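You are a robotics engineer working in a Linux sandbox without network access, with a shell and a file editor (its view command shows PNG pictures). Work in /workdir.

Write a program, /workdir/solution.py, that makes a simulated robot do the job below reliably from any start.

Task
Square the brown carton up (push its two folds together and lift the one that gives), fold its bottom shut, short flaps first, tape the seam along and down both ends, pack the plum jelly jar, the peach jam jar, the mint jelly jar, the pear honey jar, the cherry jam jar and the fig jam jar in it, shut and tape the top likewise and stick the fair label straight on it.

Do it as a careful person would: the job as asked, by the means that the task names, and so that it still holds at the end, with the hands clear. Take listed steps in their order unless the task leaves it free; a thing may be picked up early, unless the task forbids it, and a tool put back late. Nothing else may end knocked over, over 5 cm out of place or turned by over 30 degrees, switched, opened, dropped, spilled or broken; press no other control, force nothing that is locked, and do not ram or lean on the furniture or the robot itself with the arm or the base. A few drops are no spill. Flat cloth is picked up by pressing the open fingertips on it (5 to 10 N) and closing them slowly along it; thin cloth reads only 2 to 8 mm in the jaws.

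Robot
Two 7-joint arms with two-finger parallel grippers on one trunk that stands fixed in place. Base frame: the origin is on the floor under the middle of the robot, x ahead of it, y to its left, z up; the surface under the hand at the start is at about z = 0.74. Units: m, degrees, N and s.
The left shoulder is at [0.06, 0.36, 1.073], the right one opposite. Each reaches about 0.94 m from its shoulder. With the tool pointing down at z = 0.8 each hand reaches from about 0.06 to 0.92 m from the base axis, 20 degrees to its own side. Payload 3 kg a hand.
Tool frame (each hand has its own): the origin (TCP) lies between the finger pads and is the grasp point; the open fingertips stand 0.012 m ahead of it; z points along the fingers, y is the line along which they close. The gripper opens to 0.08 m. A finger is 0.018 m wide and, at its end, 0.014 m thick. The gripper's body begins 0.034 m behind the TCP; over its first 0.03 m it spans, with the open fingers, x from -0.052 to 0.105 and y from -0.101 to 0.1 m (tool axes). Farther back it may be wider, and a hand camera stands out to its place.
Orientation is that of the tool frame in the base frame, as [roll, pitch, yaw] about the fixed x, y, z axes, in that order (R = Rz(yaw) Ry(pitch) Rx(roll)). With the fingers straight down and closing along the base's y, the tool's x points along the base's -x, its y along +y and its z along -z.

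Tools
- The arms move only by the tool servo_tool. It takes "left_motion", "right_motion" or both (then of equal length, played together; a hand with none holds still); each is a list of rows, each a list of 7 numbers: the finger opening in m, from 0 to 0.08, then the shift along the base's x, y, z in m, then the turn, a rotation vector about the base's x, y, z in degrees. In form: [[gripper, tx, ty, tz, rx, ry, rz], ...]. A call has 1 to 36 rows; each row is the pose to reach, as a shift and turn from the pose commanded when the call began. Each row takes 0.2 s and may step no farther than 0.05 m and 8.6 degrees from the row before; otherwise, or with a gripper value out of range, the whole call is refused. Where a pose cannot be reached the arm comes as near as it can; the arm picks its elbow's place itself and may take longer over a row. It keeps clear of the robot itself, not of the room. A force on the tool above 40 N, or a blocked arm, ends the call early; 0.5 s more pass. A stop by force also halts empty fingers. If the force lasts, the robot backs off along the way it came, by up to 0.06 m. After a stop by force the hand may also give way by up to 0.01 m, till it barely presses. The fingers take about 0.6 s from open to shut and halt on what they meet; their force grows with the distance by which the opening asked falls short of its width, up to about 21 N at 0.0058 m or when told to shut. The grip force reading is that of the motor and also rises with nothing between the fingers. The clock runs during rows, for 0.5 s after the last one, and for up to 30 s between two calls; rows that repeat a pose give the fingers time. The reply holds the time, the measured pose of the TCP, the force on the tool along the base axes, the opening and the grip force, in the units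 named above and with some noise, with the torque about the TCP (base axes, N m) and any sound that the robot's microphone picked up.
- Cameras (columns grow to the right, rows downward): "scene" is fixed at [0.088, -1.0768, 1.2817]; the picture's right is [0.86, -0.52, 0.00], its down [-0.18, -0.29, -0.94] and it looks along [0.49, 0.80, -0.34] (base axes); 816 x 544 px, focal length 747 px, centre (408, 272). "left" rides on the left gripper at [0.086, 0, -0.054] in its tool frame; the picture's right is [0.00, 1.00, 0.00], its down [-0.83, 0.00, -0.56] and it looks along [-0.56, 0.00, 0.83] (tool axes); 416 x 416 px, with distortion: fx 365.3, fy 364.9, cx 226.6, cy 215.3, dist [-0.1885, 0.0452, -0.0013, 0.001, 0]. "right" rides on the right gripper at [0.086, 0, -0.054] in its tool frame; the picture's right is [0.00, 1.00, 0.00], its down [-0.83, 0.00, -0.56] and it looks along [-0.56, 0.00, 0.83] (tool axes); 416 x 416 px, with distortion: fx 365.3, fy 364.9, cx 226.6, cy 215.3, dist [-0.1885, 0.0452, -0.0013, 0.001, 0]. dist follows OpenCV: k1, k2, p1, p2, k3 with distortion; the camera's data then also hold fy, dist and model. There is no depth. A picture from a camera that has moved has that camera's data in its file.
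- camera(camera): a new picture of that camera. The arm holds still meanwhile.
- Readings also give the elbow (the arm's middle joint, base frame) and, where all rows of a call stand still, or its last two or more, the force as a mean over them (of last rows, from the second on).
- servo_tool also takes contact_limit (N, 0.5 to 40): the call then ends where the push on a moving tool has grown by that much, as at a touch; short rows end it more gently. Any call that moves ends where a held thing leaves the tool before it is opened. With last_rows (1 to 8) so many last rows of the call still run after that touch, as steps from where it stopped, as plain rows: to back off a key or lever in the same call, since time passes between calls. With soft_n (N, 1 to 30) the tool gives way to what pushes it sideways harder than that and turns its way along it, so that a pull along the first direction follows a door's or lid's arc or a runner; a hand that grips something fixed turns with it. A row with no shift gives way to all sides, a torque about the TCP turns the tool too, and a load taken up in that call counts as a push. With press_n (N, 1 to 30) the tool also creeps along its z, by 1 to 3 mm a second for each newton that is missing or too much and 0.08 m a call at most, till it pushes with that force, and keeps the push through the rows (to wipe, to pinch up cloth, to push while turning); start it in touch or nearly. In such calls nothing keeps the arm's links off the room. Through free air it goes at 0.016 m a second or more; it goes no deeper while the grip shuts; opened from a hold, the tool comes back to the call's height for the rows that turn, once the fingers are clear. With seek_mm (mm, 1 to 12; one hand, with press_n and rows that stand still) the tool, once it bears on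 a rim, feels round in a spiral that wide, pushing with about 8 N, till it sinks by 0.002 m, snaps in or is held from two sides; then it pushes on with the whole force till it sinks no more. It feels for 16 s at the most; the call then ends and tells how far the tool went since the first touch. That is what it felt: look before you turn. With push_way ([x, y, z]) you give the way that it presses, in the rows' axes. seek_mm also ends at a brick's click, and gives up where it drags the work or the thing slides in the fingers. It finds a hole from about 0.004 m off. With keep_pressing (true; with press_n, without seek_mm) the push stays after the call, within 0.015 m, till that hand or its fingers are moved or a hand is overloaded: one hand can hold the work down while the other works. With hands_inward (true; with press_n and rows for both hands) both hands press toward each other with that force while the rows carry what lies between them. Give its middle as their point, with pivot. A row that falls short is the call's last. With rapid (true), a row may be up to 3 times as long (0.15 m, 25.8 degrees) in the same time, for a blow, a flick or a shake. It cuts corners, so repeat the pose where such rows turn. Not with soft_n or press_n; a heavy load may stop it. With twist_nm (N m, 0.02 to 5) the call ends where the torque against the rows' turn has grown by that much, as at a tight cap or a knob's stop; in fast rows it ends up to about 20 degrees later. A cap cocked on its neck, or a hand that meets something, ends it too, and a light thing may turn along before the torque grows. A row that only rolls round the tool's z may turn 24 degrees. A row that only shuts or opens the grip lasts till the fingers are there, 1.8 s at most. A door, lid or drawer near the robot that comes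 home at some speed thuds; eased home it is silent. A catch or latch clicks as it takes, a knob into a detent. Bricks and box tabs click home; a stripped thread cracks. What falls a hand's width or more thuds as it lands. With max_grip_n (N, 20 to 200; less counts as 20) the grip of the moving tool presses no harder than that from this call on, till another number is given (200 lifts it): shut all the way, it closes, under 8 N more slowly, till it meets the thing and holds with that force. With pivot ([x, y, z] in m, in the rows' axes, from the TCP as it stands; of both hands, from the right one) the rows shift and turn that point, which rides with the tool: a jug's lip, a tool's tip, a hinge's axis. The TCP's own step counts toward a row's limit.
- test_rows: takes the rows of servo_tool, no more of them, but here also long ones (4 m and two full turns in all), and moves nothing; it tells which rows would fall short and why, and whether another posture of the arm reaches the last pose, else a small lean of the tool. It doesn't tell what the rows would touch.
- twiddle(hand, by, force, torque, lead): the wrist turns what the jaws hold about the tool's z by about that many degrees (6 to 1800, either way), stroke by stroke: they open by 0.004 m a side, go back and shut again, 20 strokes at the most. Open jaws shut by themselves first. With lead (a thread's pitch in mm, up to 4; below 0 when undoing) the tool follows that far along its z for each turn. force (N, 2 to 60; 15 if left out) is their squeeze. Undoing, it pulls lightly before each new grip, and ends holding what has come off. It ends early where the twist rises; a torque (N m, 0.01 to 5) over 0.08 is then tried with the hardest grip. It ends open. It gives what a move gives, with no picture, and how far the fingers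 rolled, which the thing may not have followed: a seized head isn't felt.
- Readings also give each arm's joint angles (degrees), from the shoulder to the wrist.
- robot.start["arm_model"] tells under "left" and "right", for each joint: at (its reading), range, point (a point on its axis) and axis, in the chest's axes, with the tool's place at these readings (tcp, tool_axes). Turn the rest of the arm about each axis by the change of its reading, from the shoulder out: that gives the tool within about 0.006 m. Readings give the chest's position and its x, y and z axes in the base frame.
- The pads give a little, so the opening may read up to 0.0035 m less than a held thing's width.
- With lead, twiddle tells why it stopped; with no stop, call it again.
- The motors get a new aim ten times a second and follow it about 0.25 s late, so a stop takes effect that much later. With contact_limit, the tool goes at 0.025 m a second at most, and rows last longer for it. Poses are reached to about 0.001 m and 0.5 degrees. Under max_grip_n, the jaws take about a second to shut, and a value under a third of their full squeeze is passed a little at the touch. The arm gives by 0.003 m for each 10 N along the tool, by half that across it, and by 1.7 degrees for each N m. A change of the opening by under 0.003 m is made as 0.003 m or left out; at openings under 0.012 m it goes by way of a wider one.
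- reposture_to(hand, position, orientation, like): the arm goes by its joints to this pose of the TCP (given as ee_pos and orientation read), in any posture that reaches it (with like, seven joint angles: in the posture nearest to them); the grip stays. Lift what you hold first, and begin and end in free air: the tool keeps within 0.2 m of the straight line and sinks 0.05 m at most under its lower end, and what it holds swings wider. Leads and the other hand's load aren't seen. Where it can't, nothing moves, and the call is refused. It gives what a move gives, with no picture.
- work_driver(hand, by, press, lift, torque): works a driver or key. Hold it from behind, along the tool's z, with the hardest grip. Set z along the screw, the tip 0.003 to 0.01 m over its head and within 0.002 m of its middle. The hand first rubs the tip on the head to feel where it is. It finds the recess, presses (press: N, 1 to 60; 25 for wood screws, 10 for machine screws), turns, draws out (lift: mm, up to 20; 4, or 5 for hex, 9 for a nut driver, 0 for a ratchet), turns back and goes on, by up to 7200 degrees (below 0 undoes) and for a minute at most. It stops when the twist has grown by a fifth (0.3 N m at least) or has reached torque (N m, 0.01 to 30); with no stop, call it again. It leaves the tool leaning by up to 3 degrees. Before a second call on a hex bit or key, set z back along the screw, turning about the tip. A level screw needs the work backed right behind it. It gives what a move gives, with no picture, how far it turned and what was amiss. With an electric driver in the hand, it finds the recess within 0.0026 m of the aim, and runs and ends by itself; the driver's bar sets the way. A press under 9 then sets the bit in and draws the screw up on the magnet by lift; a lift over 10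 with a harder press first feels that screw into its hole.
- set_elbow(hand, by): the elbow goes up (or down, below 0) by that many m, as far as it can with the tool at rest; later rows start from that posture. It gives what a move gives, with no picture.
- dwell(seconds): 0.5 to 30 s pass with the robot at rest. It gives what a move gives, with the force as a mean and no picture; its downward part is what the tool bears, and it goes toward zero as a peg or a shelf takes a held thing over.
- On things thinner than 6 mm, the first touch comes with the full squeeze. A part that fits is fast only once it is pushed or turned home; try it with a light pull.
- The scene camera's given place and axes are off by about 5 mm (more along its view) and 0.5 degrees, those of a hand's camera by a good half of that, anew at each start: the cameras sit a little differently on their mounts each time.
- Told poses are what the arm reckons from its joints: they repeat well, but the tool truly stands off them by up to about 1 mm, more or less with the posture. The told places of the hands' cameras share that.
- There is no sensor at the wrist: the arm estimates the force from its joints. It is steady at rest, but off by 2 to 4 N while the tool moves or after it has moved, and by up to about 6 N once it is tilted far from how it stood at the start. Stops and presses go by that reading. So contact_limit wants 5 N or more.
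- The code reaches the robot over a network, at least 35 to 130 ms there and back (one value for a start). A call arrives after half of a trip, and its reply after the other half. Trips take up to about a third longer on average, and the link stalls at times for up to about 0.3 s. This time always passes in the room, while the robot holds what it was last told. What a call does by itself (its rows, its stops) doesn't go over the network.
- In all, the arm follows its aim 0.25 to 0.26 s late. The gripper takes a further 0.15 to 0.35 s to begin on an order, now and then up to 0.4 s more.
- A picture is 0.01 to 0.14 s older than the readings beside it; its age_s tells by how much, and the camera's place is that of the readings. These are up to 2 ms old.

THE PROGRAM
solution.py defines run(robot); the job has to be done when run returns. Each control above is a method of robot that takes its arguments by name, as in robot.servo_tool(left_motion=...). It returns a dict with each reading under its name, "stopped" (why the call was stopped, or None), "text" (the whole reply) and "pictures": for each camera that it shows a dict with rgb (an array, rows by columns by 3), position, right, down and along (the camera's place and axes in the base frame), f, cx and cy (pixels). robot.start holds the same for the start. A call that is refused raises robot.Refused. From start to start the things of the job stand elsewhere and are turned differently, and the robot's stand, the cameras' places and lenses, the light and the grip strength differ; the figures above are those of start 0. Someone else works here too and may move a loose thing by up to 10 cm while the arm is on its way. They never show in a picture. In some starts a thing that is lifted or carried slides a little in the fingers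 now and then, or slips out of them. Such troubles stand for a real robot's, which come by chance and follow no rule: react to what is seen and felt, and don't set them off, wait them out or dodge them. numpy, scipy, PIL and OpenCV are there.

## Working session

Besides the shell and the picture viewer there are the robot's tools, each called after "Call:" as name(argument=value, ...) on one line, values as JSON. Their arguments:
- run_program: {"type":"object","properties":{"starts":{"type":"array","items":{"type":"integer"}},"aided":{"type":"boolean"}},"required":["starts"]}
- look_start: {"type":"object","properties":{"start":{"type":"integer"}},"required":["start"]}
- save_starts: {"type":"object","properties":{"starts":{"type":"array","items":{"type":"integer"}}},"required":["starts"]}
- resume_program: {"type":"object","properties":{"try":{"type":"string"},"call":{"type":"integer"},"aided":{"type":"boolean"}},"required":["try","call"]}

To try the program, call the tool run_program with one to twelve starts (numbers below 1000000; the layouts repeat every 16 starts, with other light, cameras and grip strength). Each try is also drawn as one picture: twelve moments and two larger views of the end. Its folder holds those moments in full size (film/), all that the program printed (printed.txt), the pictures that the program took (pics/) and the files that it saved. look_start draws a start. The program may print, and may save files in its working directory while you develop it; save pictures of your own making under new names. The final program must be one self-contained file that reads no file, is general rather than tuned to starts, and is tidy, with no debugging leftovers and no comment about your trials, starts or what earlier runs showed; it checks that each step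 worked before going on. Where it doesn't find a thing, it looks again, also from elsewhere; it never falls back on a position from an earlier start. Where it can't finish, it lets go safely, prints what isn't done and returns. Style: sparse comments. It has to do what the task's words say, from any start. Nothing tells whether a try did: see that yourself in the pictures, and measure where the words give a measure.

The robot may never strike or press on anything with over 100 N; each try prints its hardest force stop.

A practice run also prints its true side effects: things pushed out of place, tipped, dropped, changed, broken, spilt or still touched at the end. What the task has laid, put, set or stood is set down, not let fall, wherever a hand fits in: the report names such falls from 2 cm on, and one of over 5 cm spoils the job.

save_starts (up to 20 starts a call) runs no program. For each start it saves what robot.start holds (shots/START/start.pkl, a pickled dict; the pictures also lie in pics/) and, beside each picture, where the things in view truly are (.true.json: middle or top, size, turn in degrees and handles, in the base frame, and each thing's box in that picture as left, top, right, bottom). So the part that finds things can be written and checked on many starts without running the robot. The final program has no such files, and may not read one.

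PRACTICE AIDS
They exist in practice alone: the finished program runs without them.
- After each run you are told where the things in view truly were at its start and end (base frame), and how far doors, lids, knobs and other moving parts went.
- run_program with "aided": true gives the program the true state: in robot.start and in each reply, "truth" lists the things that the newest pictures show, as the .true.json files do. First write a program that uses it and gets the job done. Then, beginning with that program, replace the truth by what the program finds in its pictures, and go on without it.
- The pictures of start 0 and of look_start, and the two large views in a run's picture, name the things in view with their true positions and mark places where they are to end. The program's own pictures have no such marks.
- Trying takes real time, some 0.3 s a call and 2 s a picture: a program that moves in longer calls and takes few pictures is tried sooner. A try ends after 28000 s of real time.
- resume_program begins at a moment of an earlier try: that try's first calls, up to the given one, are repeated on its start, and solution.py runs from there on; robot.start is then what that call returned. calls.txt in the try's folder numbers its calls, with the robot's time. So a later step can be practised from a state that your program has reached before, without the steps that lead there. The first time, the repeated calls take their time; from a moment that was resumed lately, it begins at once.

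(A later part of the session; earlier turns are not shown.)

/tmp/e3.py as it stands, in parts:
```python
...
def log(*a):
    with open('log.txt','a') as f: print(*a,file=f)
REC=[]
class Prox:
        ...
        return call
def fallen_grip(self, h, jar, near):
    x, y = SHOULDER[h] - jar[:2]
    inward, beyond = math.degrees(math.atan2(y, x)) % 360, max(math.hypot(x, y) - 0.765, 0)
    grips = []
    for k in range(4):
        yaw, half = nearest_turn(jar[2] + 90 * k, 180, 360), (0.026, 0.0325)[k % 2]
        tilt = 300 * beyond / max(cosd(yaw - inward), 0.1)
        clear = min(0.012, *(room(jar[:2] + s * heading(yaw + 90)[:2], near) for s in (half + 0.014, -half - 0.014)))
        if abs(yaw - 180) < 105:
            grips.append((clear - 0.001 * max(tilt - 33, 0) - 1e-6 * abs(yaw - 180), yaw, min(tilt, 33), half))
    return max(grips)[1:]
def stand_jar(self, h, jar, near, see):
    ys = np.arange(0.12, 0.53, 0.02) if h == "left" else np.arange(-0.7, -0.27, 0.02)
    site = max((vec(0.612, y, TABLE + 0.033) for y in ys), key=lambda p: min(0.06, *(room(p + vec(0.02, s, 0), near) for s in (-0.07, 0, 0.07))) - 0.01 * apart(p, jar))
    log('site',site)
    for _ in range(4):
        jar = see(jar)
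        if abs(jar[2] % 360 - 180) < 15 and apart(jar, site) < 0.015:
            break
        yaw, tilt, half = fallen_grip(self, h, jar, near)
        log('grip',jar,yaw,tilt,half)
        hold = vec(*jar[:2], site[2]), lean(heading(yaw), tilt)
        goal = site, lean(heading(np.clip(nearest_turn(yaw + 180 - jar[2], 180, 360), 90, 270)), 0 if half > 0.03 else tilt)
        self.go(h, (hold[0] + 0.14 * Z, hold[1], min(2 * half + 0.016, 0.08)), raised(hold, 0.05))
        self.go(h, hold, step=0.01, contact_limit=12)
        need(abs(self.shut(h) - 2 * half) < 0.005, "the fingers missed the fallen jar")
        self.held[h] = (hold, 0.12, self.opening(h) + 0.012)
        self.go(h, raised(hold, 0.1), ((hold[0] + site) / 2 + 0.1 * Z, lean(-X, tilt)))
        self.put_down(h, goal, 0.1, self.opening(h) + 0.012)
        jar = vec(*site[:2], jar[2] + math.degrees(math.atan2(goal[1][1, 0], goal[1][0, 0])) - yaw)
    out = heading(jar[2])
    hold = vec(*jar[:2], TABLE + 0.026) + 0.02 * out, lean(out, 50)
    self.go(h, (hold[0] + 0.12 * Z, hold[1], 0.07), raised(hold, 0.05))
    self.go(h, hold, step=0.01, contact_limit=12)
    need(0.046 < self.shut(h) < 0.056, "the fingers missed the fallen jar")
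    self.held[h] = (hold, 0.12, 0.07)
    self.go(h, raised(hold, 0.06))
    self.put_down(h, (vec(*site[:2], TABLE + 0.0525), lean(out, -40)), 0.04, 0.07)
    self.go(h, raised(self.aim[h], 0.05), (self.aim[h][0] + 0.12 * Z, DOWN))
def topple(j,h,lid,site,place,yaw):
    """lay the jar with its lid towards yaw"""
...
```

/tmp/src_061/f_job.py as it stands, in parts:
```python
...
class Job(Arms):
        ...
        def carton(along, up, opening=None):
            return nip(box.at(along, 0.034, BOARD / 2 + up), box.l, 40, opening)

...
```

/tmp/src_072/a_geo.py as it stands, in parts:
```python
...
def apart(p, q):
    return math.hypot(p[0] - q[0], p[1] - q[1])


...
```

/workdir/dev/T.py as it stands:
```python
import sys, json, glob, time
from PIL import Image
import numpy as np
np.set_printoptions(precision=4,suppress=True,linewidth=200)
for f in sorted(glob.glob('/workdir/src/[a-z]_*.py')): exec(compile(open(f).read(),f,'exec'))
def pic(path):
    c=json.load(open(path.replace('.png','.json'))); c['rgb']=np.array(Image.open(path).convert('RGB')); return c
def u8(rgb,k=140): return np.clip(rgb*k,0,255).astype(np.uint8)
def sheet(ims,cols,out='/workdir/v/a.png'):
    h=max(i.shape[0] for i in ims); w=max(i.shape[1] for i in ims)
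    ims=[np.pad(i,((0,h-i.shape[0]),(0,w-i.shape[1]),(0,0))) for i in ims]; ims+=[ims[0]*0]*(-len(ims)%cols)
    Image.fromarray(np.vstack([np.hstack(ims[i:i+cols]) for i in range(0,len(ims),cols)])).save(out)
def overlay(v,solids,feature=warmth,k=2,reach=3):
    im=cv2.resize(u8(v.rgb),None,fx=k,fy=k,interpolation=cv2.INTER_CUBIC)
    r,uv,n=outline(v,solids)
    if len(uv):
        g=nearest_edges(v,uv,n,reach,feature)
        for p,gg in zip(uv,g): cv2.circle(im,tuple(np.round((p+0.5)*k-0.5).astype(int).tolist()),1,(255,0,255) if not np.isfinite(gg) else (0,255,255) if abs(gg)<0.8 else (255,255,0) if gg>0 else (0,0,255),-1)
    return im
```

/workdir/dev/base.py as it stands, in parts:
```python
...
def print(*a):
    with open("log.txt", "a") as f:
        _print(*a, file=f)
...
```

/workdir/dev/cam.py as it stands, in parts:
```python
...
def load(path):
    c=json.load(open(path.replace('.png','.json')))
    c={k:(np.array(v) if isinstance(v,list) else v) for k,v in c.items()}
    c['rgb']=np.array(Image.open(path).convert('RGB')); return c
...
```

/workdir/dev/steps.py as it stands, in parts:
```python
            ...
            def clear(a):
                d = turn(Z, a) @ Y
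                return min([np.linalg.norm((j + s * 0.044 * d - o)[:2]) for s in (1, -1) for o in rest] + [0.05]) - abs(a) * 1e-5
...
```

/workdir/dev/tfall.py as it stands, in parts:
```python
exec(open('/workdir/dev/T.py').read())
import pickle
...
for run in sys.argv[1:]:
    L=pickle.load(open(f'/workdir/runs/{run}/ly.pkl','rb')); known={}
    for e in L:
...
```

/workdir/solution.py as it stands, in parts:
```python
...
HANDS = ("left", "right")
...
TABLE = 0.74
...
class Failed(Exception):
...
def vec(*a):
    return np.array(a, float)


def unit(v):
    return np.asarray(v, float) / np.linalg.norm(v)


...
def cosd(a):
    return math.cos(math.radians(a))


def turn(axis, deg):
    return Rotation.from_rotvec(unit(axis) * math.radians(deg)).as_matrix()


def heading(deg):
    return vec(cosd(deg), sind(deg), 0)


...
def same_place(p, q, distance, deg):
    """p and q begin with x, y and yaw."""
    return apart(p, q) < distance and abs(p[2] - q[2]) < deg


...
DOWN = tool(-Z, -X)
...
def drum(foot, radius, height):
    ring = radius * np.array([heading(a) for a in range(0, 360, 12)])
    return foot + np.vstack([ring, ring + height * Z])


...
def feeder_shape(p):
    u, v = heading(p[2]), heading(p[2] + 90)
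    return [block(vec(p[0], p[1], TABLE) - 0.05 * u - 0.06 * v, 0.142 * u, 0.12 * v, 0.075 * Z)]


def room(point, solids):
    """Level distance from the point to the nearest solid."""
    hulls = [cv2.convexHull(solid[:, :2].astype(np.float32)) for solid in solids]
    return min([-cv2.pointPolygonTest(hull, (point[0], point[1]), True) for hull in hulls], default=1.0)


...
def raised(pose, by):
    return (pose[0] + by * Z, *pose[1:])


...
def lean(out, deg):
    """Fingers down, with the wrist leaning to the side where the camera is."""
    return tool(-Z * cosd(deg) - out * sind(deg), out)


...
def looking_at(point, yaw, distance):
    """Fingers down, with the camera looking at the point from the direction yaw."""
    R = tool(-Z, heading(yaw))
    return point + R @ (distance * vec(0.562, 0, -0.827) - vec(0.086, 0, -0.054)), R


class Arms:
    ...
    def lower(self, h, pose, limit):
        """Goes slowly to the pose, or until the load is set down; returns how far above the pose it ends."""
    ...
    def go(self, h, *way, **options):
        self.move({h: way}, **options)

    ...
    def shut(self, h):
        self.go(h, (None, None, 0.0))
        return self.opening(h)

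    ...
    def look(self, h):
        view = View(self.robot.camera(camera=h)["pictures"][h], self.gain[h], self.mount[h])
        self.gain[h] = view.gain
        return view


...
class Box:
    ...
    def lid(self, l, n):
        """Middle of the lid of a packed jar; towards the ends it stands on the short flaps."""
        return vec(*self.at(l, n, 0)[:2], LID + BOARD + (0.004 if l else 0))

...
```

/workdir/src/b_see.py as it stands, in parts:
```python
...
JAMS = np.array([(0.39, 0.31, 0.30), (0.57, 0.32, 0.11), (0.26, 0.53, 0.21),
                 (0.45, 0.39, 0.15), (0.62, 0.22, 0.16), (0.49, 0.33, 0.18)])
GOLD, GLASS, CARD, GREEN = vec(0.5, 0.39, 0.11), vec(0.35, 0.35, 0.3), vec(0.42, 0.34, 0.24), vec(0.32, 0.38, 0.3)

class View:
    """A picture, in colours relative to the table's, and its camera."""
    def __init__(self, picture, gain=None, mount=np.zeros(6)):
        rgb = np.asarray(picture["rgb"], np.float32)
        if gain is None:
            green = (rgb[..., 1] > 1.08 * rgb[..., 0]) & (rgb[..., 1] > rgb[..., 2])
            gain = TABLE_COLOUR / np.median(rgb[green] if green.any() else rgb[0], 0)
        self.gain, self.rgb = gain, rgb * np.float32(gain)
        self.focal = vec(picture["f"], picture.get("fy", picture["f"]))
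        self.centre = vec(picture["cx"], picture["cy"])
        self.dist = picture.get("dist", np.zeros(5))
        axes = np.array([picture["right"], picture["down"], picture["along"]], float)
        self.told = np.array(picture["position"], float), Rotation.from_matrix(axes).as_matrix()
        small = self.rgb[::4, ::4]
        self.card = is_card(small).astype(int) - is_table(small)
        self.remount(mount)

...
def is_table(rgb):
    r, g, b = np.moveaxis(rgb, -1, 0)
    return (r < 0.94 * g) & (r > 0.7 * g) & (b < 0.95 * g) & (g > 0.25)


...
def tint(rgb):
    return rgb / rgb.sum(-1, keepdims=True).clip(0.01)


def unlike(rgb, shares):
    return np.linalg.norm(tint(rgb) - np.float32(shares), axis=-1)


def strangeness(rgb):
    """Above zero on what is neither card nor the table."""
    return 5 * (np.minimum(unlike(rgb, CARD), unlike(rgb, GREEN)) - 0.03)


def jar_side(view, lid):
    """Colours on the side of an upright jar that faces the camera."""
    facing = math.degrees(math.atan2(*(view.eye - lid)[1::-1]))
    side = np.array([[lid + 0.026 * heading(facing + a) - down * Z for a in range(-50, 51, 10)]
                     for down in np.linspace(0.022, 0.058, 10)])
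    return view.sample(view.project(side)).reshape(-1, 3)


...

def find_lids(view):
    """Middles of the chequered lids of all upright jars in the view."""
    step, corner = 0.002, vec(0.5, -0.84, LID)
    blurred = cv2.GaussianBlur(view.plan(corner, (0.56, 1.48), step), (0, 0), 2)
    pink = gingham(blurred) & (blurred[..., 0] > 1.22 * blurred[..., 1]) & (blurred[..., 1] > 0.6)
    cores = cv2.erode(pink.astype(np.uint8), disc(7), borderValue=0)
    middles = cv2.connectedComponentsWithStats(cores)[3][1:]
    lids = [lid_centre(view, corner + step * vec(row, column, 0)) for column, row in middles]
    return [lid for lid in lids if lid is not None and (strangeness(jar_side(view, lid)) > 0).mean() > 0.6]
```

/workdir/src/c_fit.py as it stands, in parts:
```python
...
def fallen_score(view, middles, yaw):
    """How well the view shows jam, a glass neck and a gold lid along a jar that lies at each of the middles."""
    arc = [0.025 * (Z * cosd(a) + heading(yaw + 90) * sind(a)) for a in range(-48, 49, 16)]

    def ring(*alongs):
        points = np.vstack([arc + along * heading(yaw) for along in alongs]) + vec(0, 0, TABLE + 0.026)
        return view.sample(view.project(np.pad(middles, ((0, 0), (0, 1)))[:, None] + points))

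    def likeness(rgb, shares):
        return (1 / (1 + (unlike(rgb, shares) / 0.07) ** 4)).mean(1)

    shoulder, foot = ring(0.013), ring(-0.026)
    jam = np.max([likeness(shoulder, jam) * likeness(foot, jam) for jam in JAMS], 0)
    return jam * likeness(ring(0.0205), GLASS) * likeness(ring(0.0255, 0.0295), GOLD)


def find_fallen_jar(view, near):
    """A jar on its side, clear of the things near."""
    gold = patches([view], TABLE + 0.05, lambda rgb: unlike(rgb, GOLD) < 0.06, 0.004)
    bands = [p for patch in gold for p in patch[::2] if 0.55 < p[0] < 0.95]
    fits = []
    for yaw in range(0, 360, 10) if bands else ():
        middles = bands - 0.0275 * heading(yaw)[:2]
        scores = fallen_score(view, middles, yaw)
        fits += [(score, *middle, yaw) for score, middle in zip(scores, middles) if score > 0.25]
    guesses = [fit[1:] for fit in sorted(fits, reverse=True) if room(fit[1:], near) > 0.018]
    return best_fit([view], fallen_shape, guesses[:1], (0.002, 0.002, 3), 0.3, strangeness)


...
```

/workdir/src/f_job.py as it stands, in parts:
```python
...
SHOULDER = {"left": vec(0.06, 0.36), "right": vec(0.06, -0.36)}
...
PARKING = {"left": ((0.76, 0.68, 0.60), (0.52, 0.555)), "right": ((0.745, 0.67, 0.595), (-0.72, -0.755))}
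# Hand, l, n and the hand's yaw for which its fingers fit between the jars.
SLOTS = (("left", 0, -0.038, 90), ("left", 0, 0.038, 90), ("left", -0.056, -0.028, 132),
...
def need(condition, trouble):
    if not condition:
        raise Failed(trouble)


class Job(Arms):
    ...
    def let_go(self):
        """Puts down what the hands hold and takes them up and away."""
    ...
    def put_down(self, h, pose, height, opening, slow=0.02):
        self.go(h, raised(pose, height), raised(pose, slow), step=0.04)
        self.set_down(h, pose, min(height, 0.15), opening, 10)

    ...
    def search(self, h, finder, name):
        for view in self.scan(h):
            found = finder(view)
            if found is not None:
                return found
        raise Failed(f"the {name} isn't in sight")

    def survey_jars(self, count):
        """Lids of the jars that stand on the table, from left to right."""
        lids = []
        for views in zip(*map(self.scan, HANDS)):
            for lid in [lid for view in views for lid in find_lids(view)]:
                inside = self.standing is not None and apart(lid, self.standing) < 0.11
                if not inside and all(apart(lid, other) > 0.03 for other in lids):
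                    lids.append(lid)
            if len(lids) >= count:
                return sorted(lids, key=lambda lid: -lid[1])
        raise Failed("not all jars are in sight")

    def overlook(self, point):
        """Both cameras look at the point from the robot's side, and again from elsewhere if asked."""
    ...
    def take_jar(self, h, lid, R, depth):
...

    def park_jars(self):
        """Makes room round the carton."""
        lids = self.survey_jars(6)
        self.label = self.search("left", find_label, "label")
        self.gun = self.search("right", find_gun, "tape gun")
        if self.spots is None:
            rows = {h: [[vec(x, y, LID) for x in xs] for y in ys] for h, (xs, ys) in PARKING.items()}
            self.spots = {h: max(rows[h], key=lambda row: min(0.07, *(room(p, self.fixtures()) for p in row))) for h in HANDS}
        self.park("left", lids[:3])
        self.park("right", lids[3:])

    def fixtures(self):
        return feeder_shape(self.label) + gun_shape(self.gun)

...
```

```bash
cd /workdir; python - <<'E'
p='src/c_fit.py'; s=open(p).read()
s=s.replace('''    shoulder, foot = ring(0.013), ring(-0.026)
    jam = np.max([likeness(shoulder, jam) * likeness(foot, jam) for jam in JAMS], 0)
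    return jam * likeness(ring(0.0205), GLASS) * likeness(ring(0.0255, 0.0295), GOLD)
''','''    body = ring(0.013, -0.026)
    jam = likeness(body, np.median(tint(body), 1, keepdims=True)) * (np.ptp(tint(body), axis=2) > 0.11).mean(1)
    return jam ** 2 * likeness(ring(0.0205), GLASS) * likeness(ring(0.0255, 0.0295), GOLD)
''')
s=s.replace("(0.002, 0.002, 3), 0.3, strangeness)","(0.002, 0.002, 3), 0.25, lambda rgb: unlike(rgb, GREEN) / 0.05 - 1)")
open(p,'w').write(s)
E
timeout 500 python -u dev/tfall.py 073_start2 073_start7 073_start12 | cut -c10- | awk '{printf "%s | ", $0; if (NR%2==0) print ""}'
```

```text
2 scan ['mint '] score 0.67 share 0.20 0.2s -  | 2 scan ['mint '] score 0.53 share 0.36 0.1s err [-3.  -2.9] -0  | 
2 scan [] score 0.00 share 0.00 0.0s -  | 2 scan [] score 0.01 share 0.00 0.1s -  | 
2 scan ['mint '] score 0.45 share 0.46 0.1s err [-4.1 -3.8] -10  | 2 close ['mint '] score 0.62 share 0.50 0.1s err [-2.7 -1.2] 1  | 
2 close ['mint '] score 0.57 share 0.41 0.1s err [-2.4 -0.3] 0  | 2 close ['mint '] score 0.73 share 0.59 0.1s err [-2.1 -0.6] -0  | 
2 scan ['fig j'] score 0.45 share 0.61 0.3s err [0.8 3.3] -2  | 2 scan ['fig j'] score 0.55 share 0.71 0.2s err [-0.   2.2] -0  | 
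2 scan [] score 0.08 share 0.00 0.2s -  | 2 scan ['fig j'] score 0.49 share 0.42 0.2s err [2.5 3.2] -1  | 
2 scan ['fig j'] score 0.45 share 0.82 0.2s err [-0.8  4.2] -1  | 2 close ['mint '] score 0.64 share 0.73 0.1s err [0.6 3.1] -0  | 
2 close ['mint '] score 0.52 share 0.59 0.2s err [4.7 2.3] -0  | 2 scan ['cherr', 'fig j'] score 0.43 share 0.45 0.3s err [2.6 8.1] 7  | 
2 scan ['cherr', 'fig j'] score 0.40 share 0.68 0.3s err [0.5 2.7] -1  | 2 scan [] score 0.08 share 0.00 0.3s -  | 
2 scan ['fig j'] score 0.34 share 0.50 0.3s err [2.2 3.1] -2  | 2 scan ['cherr', 'fig j'] score 0.32 share 0.61 0.2s err [0.5 4.2] -1  | 
2 close ['cherr', 'fig j'] score 0.40 share 0.29 0.2s err [-1.2  1.7] -3  | 2 close ['cherr'] score 0.10 share 0.00 0.2s -  | 
2 scan ['fig j'] score 0.29 share 0.14 0.5s -  | 2 scan ['pear ', 'fig j'] score 0.49 share 0.71 0.4s err [1.3 2.8] 3  | 
2 scan [] score 0.09 share 0.00 0.4s -  | 2 scan ['fig j'] score 0.38 share 0.32 0.4s err [2.  4.6] 5  | 
2 scan ['pear ', 'fig j'] score 0.37 share 0.57 0.3s err [2.2 4.9] 4  | 2 close ['pear ', 'fig j'] score 0.52 share 0.46 0.3s err [0.4 2.4] -2  | 
2 close ['pear '] score 0.59 share 0.68 0.3s err [1.4 3.2] 1  | 7 scan ['mint '] score 0.55 share 0.32 0.1s err [-4.8 -6.2] -3  | 
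7 scan ['mint '] score 0.65 share 0.64 0.1s err [-3.  -0.4] -1  | 7 scan [] score 0.06 share 0.00 0.1s -  | 
7 scan [] score 0.02 share 0.00 0.1s -  | 7 scan ['mint '] score 0.55 share 0.50 0.1s err [-3.5 -1.6] -10  | 
7 close ['mint '] score 0.70 share 0.55 0.1s err [-3.4 -0.5] -1  | 7 close ['mint '] score 0.52 share 0.17 0.1s -  | 
7 close ['mint '] score 0.48 share 0.70 0.1s err [-2.9  0. ] 0  | 7 scan ['peach'] score 0.62 share 0.52 0.1s err [-3.1 -0.4] -3  | 
7 scan [] score 0.09 share 0.00 0.1s -  | 7 scan ['peach'] score 0.63 share 0.68 0.1s err [-2.9 -1.5] -2  | 
7 scan [] score 0.03 share 0.00 0.1s -  | 7 scan ['peach'] score 0.52 share 0.55 0.1s err [-4.8  1.5] -1  | 
7 close ['peach'] score 0.61 share 0.56 0.1s err [-2.9 -0.9] -2  | 7 close ['peach'] score 0.34 share 0.61 0.1s err [-2.2 -0.3] -0  | 
7 scan ['plum '] score 0.51 share 0.55 0.1s err [-5.5 -1. ] 1  | 7 scan ['plum '] score 0.53 share 0.55 0.1s err [-4.4  0.8] 1  | 
7 scan ['plum '] score 0.42 share 0.33 0.1s err [-10.3  -9.8] 1  | 7 scan ['plum '] score 0.41 share 0.49 0.1s err [-2.7  0.4] 2  | 
7 scan ['plum '] score 0.57 share 0.66 0.1s err [-5.2 -1.6] 1  | 7 close ['plum '] score 0.67 share 0.43 0.1s err [-3.7 -1.5] -8  | 
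7 close ['plum '] score 0.60 share 0.63 0.1s err [-2.1 -0.3] -0  | 7 close ['plum '] score 0.15 share 0.00 0.1s -  | 
7 scan ['fig j'] score 0.69 share 0.52 0.2s err [-2.9  1.7] 4  | 7 scan [] score 0.27 share 0.62 0.2s err [-1.9  3.7] 4  | 
7 scan ['fig j'] score 0.61 share 0.20 0.3s -  | 7 scan ['fig j'] score 0.48 share 0.46 0.2s err [-2.2  2. ] -3  | 
7 scan ['fig j'] score 0.55 share 0.54 0.2s err [-0.9  1.9] 4  | 7 close ['fig j'] score 0.58 share 0.40 0.2s err [-0.2  1.8] 3  | 
7 close ['fig j'] score 0.40 share 0.79 0.2s err [-1.5  1.6] 1  | 7 scan ['cherr'] score 0.44 share 0.64 0.2s err [-1.6  0.5] 4  | 
7 scan ['cherr'] score 0.51 share 0.29 0.1s err [-4.2 -2.8] -6  | 7 scan [] score 0.09 share 0.00 0.3s -  | 
7 scan ['cherr'] score 0.37 share 0.66 0.2s err [-2.   0.8] 3  | 7 scan ['cherr'] score 0.38 share 0.45 0.2s err [-1.8 -0.8] -4  | 
7 close ['cherr'] score 0.41 share 0.66 0.1s err [0.2 0.9] -1  | 7 close ['cherr'] score 0.42 share 0.63 0.2s err [0.7 0.9] 0  | 
7 close ['cherr'] score 0.13 share 0.00 0.1s -  | 7 scan ['pear '] score 0.59 share 0.68 0.3s err [-3.4 -1.2] -2  | 
7 scan ['pear '] score 0.46 share 0.74 0.3s err [-2.2 -0.4] -2  | 7 scan ['pear '] score 0.55 share 0.88 0.3s err [-2.9 -0.4] -1  | 
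7 scan ['pear '] score 0.69 share 0.72 0.3s err [-2.8  0. ] -1  | 7 scan ['pear '] score 0.70 share 0.31 0.3s err [-9.9 -1.6] -3  | 
7 close ['pear '] score 0.76 share 0.43 0.3s err [-1.6  0. ] -1  | 7 close ['pear '] score 0.64 share 0.70 0.3s err [-1.1  1.3] 1  | 
12 scan ['mint '] score 0.76 share 0.34 0.1s err [-2.6 -6.7] -0  | 12 scan ['mint '] score 0.84 share 0.48 0.1s err [-0.9 -1.2] 0  | 
12 scan [] score 0.00 share 0.00 0.0s -  | 12 scan [] score 0.03 share 0.00 0.1s -  | 
12 scan ['mint '] score 0.65 share 0.64 0.2s err [-2.2 -3.7] -0  | 12 close ['mint '] score 0.70 share 0.52 0.2s err [-0.5 -0.8] 0  | 
12 close ['mint '] score 0.58 share 0.67 0.1s err [-0.3 -1.4] -1  | 12 close ['mint '] score 0.69 share 0.68 0.1s err [ 0.2 -1.7] 0  | 
12 scan ['peach'] score 0.62 share 0.36 0.1s err [-3.5 -0.9] -2  | 12 scan [] score 0.07 share 0.00 0.1s -  | 
12 scan ['peach'] score 0.85 share 0.70 0.1s err [-0.2 -4.7] -2  | 12 scan [] score 0.03 share 0.00 0.1s -  | 
12 scan ['peach'] score 0.59 share 0.88 0.1s err [ 0.2 -1.7] -1  | 12 close ['peach'] score 0.82 share 0.69 0.1s err [ 1.6 -2.2] -1  | 
12 close ['peach'] score 0.47 share 0.70 0.1s err [-0.1 -0.9] -1  | 12 scan ['fig j'] score 0.58 share 0.30 0.3s err [-6.5 -5.8] -1  | 
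12 scan [] score 0.08 share 0.00 0.3s -  | 12 scan ['fig j'] score 0.66 share 0.62 0.3s err [-1.6 -3.9] -1  | 
12 scan ['fig j'] score 0.49 share 0.46 0.3s err [-1.7 -3. ] -0  | 12 scan ['fig j'] score 0.54 share 0.21 0.3s -  | 
```

```bash
cd /workdir; cat > /tmp/t1.py <<'E'
exec(open('/workdir/dev/T.py').read())
import pickle,os
src=open('/workdir/src/b_see.py').read(); a=src.index('def find_lids'); exec(src[a:].replace('def find_lids','def all_lids').replace(' and (strangeness(jar_side(view, lid)) > 0).mean() > 0.6',''))
A=[]
for s in range(112,122):
    d=f'/workdir/runs/072_start{s}/pics/'
    for f in sorted(os.listdir(d)):
        if f.endswith('.png') and 'scene' not in f:
            c=json.load(open(d+f.replace('.png','.json')))
            if c['position'][2]<1.14 or abs(c['along'][0]-0.56)>0.03 or abs(c['position'][1])<0.05 or (s==118 and int(f[:3])>420): continue
            v=View(pic(d+f))
            for l in all_lids(v):
                if apart(l,(0.68,-0.1))<0.12: continue
                js=jar_side(v,l); A.append(((strangeness(js)>0).mean(),(~is_table(js)).mean(),s,f,l.round(3)))
print(len(A)); A.sort(key=lambda a:a[0]); print(*A[:8],sep='\n'); A.sort(key=lambda a:a[1]); print(*A[:4],sep='\n')
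print('lying')
for run in ('073_start2','073_start7','073_start12'):
    for e in pickle.load(open(f'/workdir/runs/{run}/ly.pkl','rb')):
        v=View(e['pic'])
        for l in all_lids(v):
            if any(t['tilt']>60 and 'jar' in t['name'] and apart(l,t['centre'])<0.07 and all(apart(l,u['centre'])>0.012 for u in e['T'] if u['tilt']<60) for t in e['T']): js=jar_side(v,l); print(run,e['tag'],(strangeness(js)>0).mean(),(~is_table(js)).mean())
E
timeout 550 python /tmp/t1.py
```

```text
350
(np.float64(0.43636363636363634), np.float64(0.38181818181818183), 115, '128_left.png', array([0.599, 0.52 , 0.805]))
(np.float64(0.5363636363636364), np.float64(0.5), 115, '368_left.png', array([0.599, 0.521, 0.805]))
(np.float64(0.5454545454545454), np.float64(0.45454545454545453), 114, '377_left.png', array([0.601, 0.52 , 0.805]))
(np.float64(0.5636363636363636), np.float64(0.4909090909090909), 114, '345_left.png', array([0.601, 0.52 , 0.805]))
(np.float64(0.5727272727272728), np.float64(0.509090909090909), 121, '326_left.png', array([0.599, 0.52 , 0.805]))
(np.float64(0.5909090909090909), np.float64(0.5), 113, '341_left.png', array([0.6  , 0.519, 0.805]))
(np.float64(0.6), np.float64(0.5272727272727272), 113, '070_left.png', array([0.6  , 0.519, 0.805]))
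(np.float64(0.6), np.float64(0.5454545454545454), 116, '342_left.png', array([0.598, 0.521, 0.805]))
(np.float64(0.43636363636363634), np.float64(0.38181818181818183), 115, '128_left.png', array([0.599, 0.52 , 0.805]))
(np.float64(0.5454545454545454), np.float64(0.45454545454545453), 114, '377_left.png', array([0.601, 0.52 , 0.805]))
(np.float64(0.6454545454545455), np.float64(0.4727272727272727), 120, '316_left.png', array([0.602, 0.518, 0.805]))
(np.float64(0.5636363636363636), np.float64(0.4909090909090909), 114, '345_left.png', array([0.601, 0.52 , 0.805]))
lying
```

```bash
cd /workdir; python - <<'E'
p='src/b_see.py'; s=open(p).read()
s=s.replace('''def strangeness(rgb):
    """Above zero on what is neither card nor the table."""
    return 5 * (np.minimum(unlike(rgb, CARD), unlike(rgb, GREEN)) - 0.03)


''','')
s=s.replace('(strangeness(jar_side(view, lid)) > 0).mean() > 0.6','is_table(jar_side(view, lid)).mean() < 0.8')
s=s.replace('GOLD, GLASS, CARD, GREEN = vec(0.5, 0.39, 0.11), vec(0.35, 0.35, 0.3), vec(0.42, 0.34, 0.24), vec(0.32, 0.38, 0.3)','GOLD, GLASS, GREEN = vec(0.5, 0.39, 0.11), vec(0.35, 0.35, 0.3), vec(0.32, 0.38, 0.3)')
open(p,'w').write(s)
p='src/f_job.py'; s=open(p).read()
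s=s.replace('''        lids = []
        for views in zip(*map(self.scan, HANDS)):
''','''        lids, seen = [], []
        for views in zip(*map(self.scan, HANDS)):
            seen += views
''')
s=s.replace('''        raise Failed("not all jars are in sight")

    def overlook''','''        self.stand_jar(seen, self.fixtures() + [drum(lid, 0.026, 0) for lid in lids])
        raise Failed("a jar had fallen over")

    def see_fallen(self, h, jar, near):
        for yaw in sorted((180, 130, 230), key=lambda a: abs(cosd(a - jar[2]))):
            self.go(h, (*looking_at(vec(*jar[:2], TABLE + 0.026), yaw, 0.3), 0.08))
            seen = find_fallen_jar(self.look(h), near)
            if seen is not None:
                return seen
        raise Failed("the fallen jar isn't in sight")

    def overlook''')
s=s.replace('''    def park_jars(self):
        """Makes room round the carton."""
        lids = self.survey_jars(6)
        self.label = self.search("left", find_label, "label")
        self.gun = self.search("right", find_gun, "tape gun")
''','''    def fallen_grip(self, h, jar, near):
        """Yaw, tilt and width of the grip, across the jar or by its ends, that is best in reach and clear of things."""
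        x, y = SHOULDER[h] - jar[:2]
        grips = []
        for k, width in enumerate((0.051, 0.065) * 2):
            yaw = (jar[2] + 90 * k) % 360
            tilt = 300 * max(math.hypot(x, y) - 0.765, 0) / max(unit((x, y, 0)) @ heading(yaw), 0.1)
            fingers, body = (min(room(jar + s * heading(yaw + 90), things) for s in (wide, -wide))
                             for wide, things in ((width / 2 + 0.014, near), (0.08, feeder_shape(self.label))))
            merit = min(fingers, 0.012) + 0.1 * min(body, 0.03) - 0.001 * max(tilt - 33, 0) - 1e-6 * abs(yaw - 180)
            if abs(yaw - 180) < 105:
                grips.append((merit, yaw, min(tilt, 33), width))
        return max(grips)[1:]

    def take_fallen(self, h, hold, width):
        self.go(h, (*raised(hold, 0.14), min(width + 0.017, 0.08)), raised(hold, 0.045))
        need(self.lower(h, hold, 12) < 0.008, "something is in the way")
        self.held[h] = (hold, 0.12, width + 0.015)
        need(abs(self.shut(h) - width) < 0.005, "the fingers missed the fallen jar")

    def stand_jar(self, views, near):
        """Lays a fallen jar near the table's edge with its lid to the robot, and tips it up by the lid."""
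        jar = next((jar for jar in (find_fallen_jar(view, near) for view in views) if jar is not None), None)
        need(jar is not None, "not all jars are in sight")
        h = "left" if jar[1] > -0.1 else "right"
        site = max((vec(0.63, y, TABLE + 0.035) for y in np.linspace(*EDGE[h], 13)), key=lambda p: min(
            0.06, *(room(p + s * Y, near) for s in (-0.07, 0, 0.07))) - 0.01 * apart(p, jar))
        for _ in range(4):
            jar = self.see_fallen(h, jar, near)
            if same_place(jar, (*site[:2], 180), 0.015, 15):
                break
            yaw, tilt, width = self.fallen_grip(h, jar, near)
            goal = np.clip((yaw + 180 - jar[2] + 10) % 360 - 10, 90, 270)
            self.take_fallen(h, (vec(*jar[:2], site[2]), lean(heading(yaw), tilt)), width)
            self.go(h, raised(self.aim[h], 0.1), ((self.aim[h][0] + site) / 2 + 0.1 * Z, lean(-X, tilt)))
            self.put_down(h, (site, lean(heading(goal), tilt * (width < 0.06))), 0.1, width + 0.013)
            jar = vec(*site[:2], jar[2] + goal - yaw)
        else:
            raise Failed("the fallen jar doesn't stay where it is laid")
        out = heading(jar[2])
        self.take_fallen(h, (vec(*jar[:2], TABLE + 0.027) + 0.02 * out, lean(out, 33)), 0.051)
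        self.go(h, raised(self.aim[h], 0.06))
        self.put_down(h, (vec(0.605, site[1], TABLE + 0.053), lean(out, -52)), 0.04, 0.07)
        self.go(h, raised(self.aim[h], 0.05), (self.aim[h][0] + 0.15 * Z, DOWN))

    def park_jars(self):
        """Makes room round the carton."""
        self.label = self.search("left", find_label, "label")
        self.gun = self.search("right", find_gun, "tape gun")
        lids = self.survey_jars(6)
''')
s=s.replace('''# Hand, l, n and''','''EDGE = {"left": (0.16, 0.52), "right": (-0.36, -0.6)}
# Hand, l, n and''')
open(p,'w').write(s)
t=open('/tmp/e3.py').read()
t=t[:t.index('def fallen_grip')]+'''
def topple(j,h,lid,site,place,y0,g):
    j.take_jar(h,lid,turn(Y,-25)@DOWN,0.008)
    j.go(h,raised(j.aim[h],0.11)); R=turn(Y,50)@DOWN
    mid=vec(*site,TABLE+0.03)
    j.go(h,(mid+0.14*Z,),(mid+0.12*Z,R),(mid+0.02*Z,R)); j.lower(h,(mid-0.002*Z,R),6); j.go(h,(None,None,0.078),(),()); j.go(h,(mid+0.12*Z,)); j.held.clear()
    c=vec(*site,TABLE+0.027)-0.026*X
    p=vec(*place,TABLE+0.035); tilt=np.clip(360*(apart(p,SHOULDER[h])-0.765),0,33)
    j.go(h,(c+0.12*Z,lean(heading(y0),tilt*(y0==180)),0.08)); j.go(h,(c+0.008*Z,),step=0.02); w=j.shut(h); j.go(h,(c+0.12*Z,))
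    j.go(h,((p+c)/2+0.12*Z,lean(-X,tilt)),(p+0.12*Z,lean(heading(g),tilt)))
    j.go(h,(p+0.02*Z,)); j.lower(h,(p,j.aim[h][1]),8); j.go(h,(None,None,min(w+0.012,0.08)),(),()); j.go(h,(p+0.12*Z,)); j.go(h,(vec(0.65,p[1],1.0),DOWN))
_ff=find_fallen_jar
def find_fallen_jar(v,near):
    r=_ff(v,near); log('   found',r); return r
_fg=Job.fallen_grip
def _g(s,h,jar,near):
    r=_fg(s,h,jar,near); log('   grip',r,[(t['centre'],t['yaw']+90) for n,t in s.robot.T.items() if 'jar' in n and t['tilt']>60]); return r
Job.fallen_grip=_g
def run(robot):
    robot=Prox(robot); j=Job(robot)
    def tidy():
        for _ in range(5):
            try: j.park_jars(); return True
            except (Failed,robot.Refused) as e: log('trouble:',e); j.let_go()
    tidy()
    rng=np.random.default_rng(int(robot.start['pictures']['left']['f']*1000)+int(j.label[0]*1e4))
    for h in HANDS:
        for k in (2,1,0):
            try:
                robot.tag=None; far=k==1
                y0=rng.choice((90,180,270)); g=rng.uniform(150,210) if far else rng.uniform(90,270)
                for _ in range(500):
                    place=rng.uniform((0.6,0.1),(0.88,0.55)) if h=='left' else rng.uniform((0.6,-0.74),(0.88,-0.3))
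                    near=j.fixtures()+[drum(s,0.026,0) for i,s in enumerate(j.spots[h]) if i!=k]
                    if far: g=math.degrees(math.atan2(*(SHOULDER[h]-place)[::-1]))%360+rng.uniform(-25,25)
                    P=vec(*place,0); side=heading(g+90)
                    if min(room(P+s*side,j.fixtures()[:1]) for s in (-0.08,0,0.08))>0.04 and room(P+0.07*heading(g),near if far else near[:1])>0.04 and min(room(P+s*side,near) for s in (-0.045,0.045))>0.014 and room(P,near)>0.038 and (0.8<apart(place,SHOULDER[h])<0.86 if far else apart(place,SHOULDER[h])<0.78 and room(P,near)<0.06): break
                log('=====',h,k,place,y0,g)
                topple(j,h,j.spots[h][k],(0.635,-0.35) if h=='right' else (0.635,0.14),place,y0,g)
            except (Failed,robot.Refused) as e: log('SETUP FAILED',repr(e)); j.let_go()
            robot.tag='r'
            ok=tidy(); log('RESULT',ok,[(t['centre'][:2],t['tilt']) for n,t in robot.T.items() if 'jar' in n])
            if not ok: break
        if not ok: break
    pickle.dump([r for r in REC if r['tag']][-40:],open('ly.pkl','wb'))
'''
open('dev/e4.py','w').write(t)
E
python dev/mkexp.py dev/e4.py; python -c "compile(open('/workdir/solution.py').read(),'s','exec')"
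```

```text
(no output)
```

Call:
run_program(starts=[0,5,6], aided=true)

```text
start 0: the program ran to its end; ended at 862 s after 610 calls; force stops 1, the hardest at 41 N; side effects: none; picture: runs/074_start0/film.png
truly, at the start (base frame, m): brown carton middle [0.719, 0.002, 0.742], turned -93.0 degrees; plum jelly jar middle [0.672, 0.185, 0.772], turned -42.0 degrees; brown carton inside top [0.679, 0.004, 0.816], turned -93.0 degrees; peach jam jar middle [0.768, 0.168, 0.772], turned -33.0 degrees; mint jelly jar middle [0.875, 0.124, 0.772], turned -79.0 degrees; pear honey jar middle [0.666, -0.368, 0.772], turned -82.0 degrees; cherry jam jar middle [0.765, -0.307, 0.772], turned -82.0 degrees; fig jam jar middle [0.758, -0.384, 0.772], turned -98.0 degrees; fair label middle [0.89, 0.277, 0.815], turned -66.0 degrees; brown carton right bottom flap middle [0.632, -0.171, 0.744], turned to -0.0 degrees (shut 90.0, open 0.0); brown carton back bottom flap middle [0.63, -0.139, 0.751], turned to 0.0 degrees (shut 90.0, open 0.0); brown carton left bottom flap middle [0.642, 0.039, 0.748], turned to 0.0 degrees (shut 90.0, open 0.0); brown carton right wall middle [0.711, -0.175, 0.744], turned to 2.0 degrees (shut 90.0, open 0.0); brown carton left wall middle [0.72, 0.035, 0.748], turned to 2.0 degrees (shut 90.0, open 0.0); brown carton back wall middle [0.712, -0.142, 0.751], turned to 178.0 degrees (shut 90.0, open 0.0); label feeder middle [0.92, 0.29, 0.777], turned -66.0 degrees
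truly, at the end (base frame, m): brown carton middle [0.719, 0.002, 0.742], turned -92.0 degrees; plum jelly jar middle [0.762, 0.52, 0.772], turned 165.0 degrees; brown carton inside top [0.679, 0.003, 0.816], turned -92.0 degrees; peach jam jar middle [0.682, 0.52, 0.772], turned 166.0 degrees; mint jelly jar middle [0.602, 0.52, 0.772], turned 163.0 degrees; pear honey jar middle [0.747, -0.72, 0.772], turned -81.0 degrees; cherry jam jar middle [0.739, -0.655, 0.765], turned -116.0 degrees; fig jam jar middle [0.672, -0.72, 0.772], turned -126.0 degrees; fair label middle [0.89, 0.277, 0.815], turned -66.0 degrees; red tape gun middle [0.729, -0.516, 0.769], turned -7.0 degrees
truly, parts that move: brown carton right bottom flap turns from 90 (shut) to 0 (open) degrees: -0 at the start, -0 to -0 on the way, -0 at the end; brown carton back bottom flap turns from 90 (shut) to 0 (open) degrees: 0 at the start, 0 to 0 on the way, 0 at the end; brown carton left bottom flap turns from 90 (shut) to 0 (open) degrees: 0 at the start, 0 to 0.4 on the way, 0.4 at the end; brown carton right wall turns from 90 (shut) to 0 (open) degrees: 2 at the start, 2 to 2 on the way, 2 at the end; brown carton left wall turns from 90 (shut) to 0 (open) degrees: 2 at the start, 2 to 2 on the way, 2 at the end; brown carton back wall turns from 90 (shut) to 0 (open) degrees: 178 at the start, 178 to 178 on the way, 178 at the end; brown carton right top flap turns from 90 (shut) to 0 (open) degrees: -0 at the start, -0 to -0 on the way, -0 at the end; brown carton back top flap turns from 90 (shut) to 0 (open) degrees: 0 at the start, 0 to 0 on the way, 0 at the end

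start 5: the program ran to its end; ended at 772 s after 560 calls; force stops 0; side effects: none; picture: runs/074_start5/film.png
truly, at the start (base frame, m): brown carton middle [0.68, -0.084, 0.742], turned -64.0 degrees; plum jelly jar middle [0.613, 0.165, 0.772], turned -62.0 degrees; brown carton inside top [0.645, -0.101, 0.816], turned -64.0 degrees; peach jam jar middle [0.698, 0.151, 0.772], turned -18.0 degrees; mint jelly jar middle [0.903, 0.121, 0.772], turned -97.0 degrees; pear honey jar middle [0.609, -0.306, 0.772], turned -130.0 degrees; cherry jam jar middle [0.739, -0.365, 0.772], turned -91.0 degrees; fig jam jar middle [0.857, -0.365, 0.772], turned -139.0 degrees; fair label middle [0.878, 0.289, 0.815], turned -111.0 degrees; brown carton left top flap middle [0.737, -0.02, 0.748], turned to 0.0 degrees (shut 90.0, open 0.0); brown carton left wall middle [0.666, -0.054, 0.748], turned to 2.0 degrees (shut 90.0, open 0.0); brown carton front bottom flap middle [0.606, -0.119, 0.742], turned to 0.0 degrees (shut 90.0, open 0.0); brown carton left bottom flap middle [0.595, -0.088, 0.748], turned to 0.0 degrees (shut 90.0, open 0.0); brown carton back bottom flap middle [0.669, -0.25, 0.751], turned to 0.0 degrees (shut 90.0, open 0.0); brown carton front top flap middle [0.755, -0.048, 0.742], turned to 0.0 degrees (shut 90.0, open 0.0); label feeder middle [0.909, 0.277, 0.777], turned -111.0 degrees
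truly, at the end (base frame, m): brown carton middle [0.68, -0.084, 0.742], turned -64.0 degrees; plum jelly jar middle [0.756, 0.521, 0.772], turned 145.0 degrees; brown carton inside top [0.645, -0.101, 0.816], turned -64.0 degrees; peach jam jar middle [0.677, 0.52, 0.772], turned -7.0 degrees; mint jelly jar middle [0.599, 0.518, 0.772], turned -78.0 degrees; pear honey jar middle [0.743, -0.72, 0.772], turned -135.0 degrees; cherry jam jar middle [0.629, -0.536, 0.766], turned 90.0 degrees; fig jam jar middle [0.593, -0.721, 0.772], turned 46.0 degrees; fair label middle [0.878, 0.289, 0.815], turned -111.0 degrees; brown carton back bottom flap middle [0.669, -0.25, 0.751], turned to 0.0 degrees (shut 90.0, open 0.0); red tape gun middle [0.835, -0.493, 0.769], turned -2.0 degrees
truly, parts that move: brown carton left top flap turns from 90 (shut) to 0 (open) degrees: 0 at the start, 0 to 0 on the way, 0 at the end; brown carton left wall turns from 90 (shut) to 0 (open) degrees: 2 at the start, 2 to 2 on the way, 2 at the end; brown carton front bottom flap turns from 90 (shut) to 0 (open) degrees: 0 at the start, 0 to 0 on the way, 0 at the end; brown carton left bottom flap turns from 90 (shut) to 0 (open) degrees: 0 at the start, 0 to 0 on the way, 0 at the end; brown carton back bottom flap turns from 90 (shut) to 0 (open) degrees: 0 at the start, 0 to 0 on the way, 0 at the end; brown carton front top flap turns from 90 (shut) to 0 (open) degrees: 0 at the start, 0 to 0 on the way, 0 at the end; brown carton back wall turns from 90 (shut) to 0 (open) degrees: 178 at the start, 178 to 178 on the way, 178 at the end; brown carton back top flap turns from 90 (shut) to 0 (open) degrees: 0 at the start, 0 to 0 on the way, 0 at the end

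start 6: the program ran to its end; ended at 548 s after 418 calls; force stops 0; side effects: none; picture: runs/074_start6/film.png
truly, at the start (base frame, m): brown carton middle [0.735, -0.014, 0.742], turned -110.0 degrees; plum jelly jar middle [0.658, 0.165, 0.772], turned -35.0 degrees; brown carton inside top [0.698, -0.001, 0.816], turned -110.0 degrees; peach jam jar middle [0.758, 0.156, 0.772], turned -46.0 degrees; mint jelly jar middle [0.859, 0.127, 0.772], turned -89.0 degrees; pear honey jar middle [0.667, -0.365, 0.772], turned -140.0 degrees; cherry jam jar middle [0.748, -0.32, 0.772], turned -87.0 degrees; fig jam jar middle [0.861, -0.343, 0.772], turned -101.0 degrees; fair label middle [0.795, 0.29, 0.815], turned -72.0 degrees; label feeder middle [0.827, 0.3, 0.777], turned -72.0 degrees; brown carton left bottom flap middle [0.673, 0.043, 0.748], turned to 0.0 degrees (shut 90.0, open 0.0); brown carton front bottom flap middle [0.658, 0.014, 0.742], turned to 0.0 degrees (shut 90.0, open 0.0); brown carton right bottom flap middle [0.6, -0.154, 0.744], turned to -0.0 degrees (shut 90.0, open 0.0); brown carton back bottom flap middle [0.608, -0.122, 0.751], turned to 0.0 degrees (shut 90.0, open 0.0); brown carton left wall middle [0.747, 0.016, 0.748], turned to 2.0 degrees (shut 90.0, open 0.0); brown carton right wall middle [0.674, -0.181, 0.744], turned to 2.0 degrees (shut 90.0, open 0.0)
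truly, at the end (base frame, m): brown carton middle [0.735, -0.014, 0.745], turned -110.0 degrees; plum jelly jar middle [0.761, 0.52, 0.772], turned -17.0 degrees; brown carton inside top [0.697, -0.002, 0.82], turned -110.0 degrees; peach jam jar middle [0.682, 0.52, 0.772], turned -49.0 degrees; mint jelly jar middle [0.608, 0.371, 0.772], turned 98.0 degrees; pear honey jar middle [0.707, -0.285, 0.77], turned -160.0 degrees; cherry jam jar middle [0.749, -0.32, 0.772], turned -87.0 degrees; fig jam jar middle [0.861, -0.343, 0.772], turned -101.0 degrees; fair label middle [0.795, 0.29, 0.815], turned -72.0 degrees; label feeder middle [0.827, 0.3, 0.777], turned -72.0 degrees; red tape gun middle [0.823, -0.511, 0.769], turned -4.0 degrees
truly, parts that move: brown carton left bottom flap turns from 90 (shut) to 0 (open) degrees: 0 at the start, 0 to 0 on the way, 0 at the end; brown carton front bottom flap turns from 90 (shut) to 0 (open) degrees: 0 at the start, 0 to 0 on the way, -0 at the end; brown carton right bottom flap turns from 90 (shut) to 0 (open) degrees: -0 at the start, -0 to 0.1 on the way, 0.1 at the end; brown carton back bottom flap turns from 90 (shut) to 0 (open) degrees: 0 at the start, 0 to 0 on the way, 0 at the end; brown carton left wall turns from 90 (shut) to 0 (open) degrees: 2 at the start, 2 to 2 on the way, 2 at the end; brown carton right wall turns from 90 (shut) to 0 (open) degrees: 2 at the start, 2 to 2 on the way, 2 at the end; brown carton back wall turns from 90 (shut) to 0 (open) degrees: 178 at the start, 178 to 178 on the way, 178 at the end; brown carton back top flap turns from 90 (shut) to 0 (open) degrees: 0 at the start, 0 to 0.3 on the way, 0.3 at the end
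```

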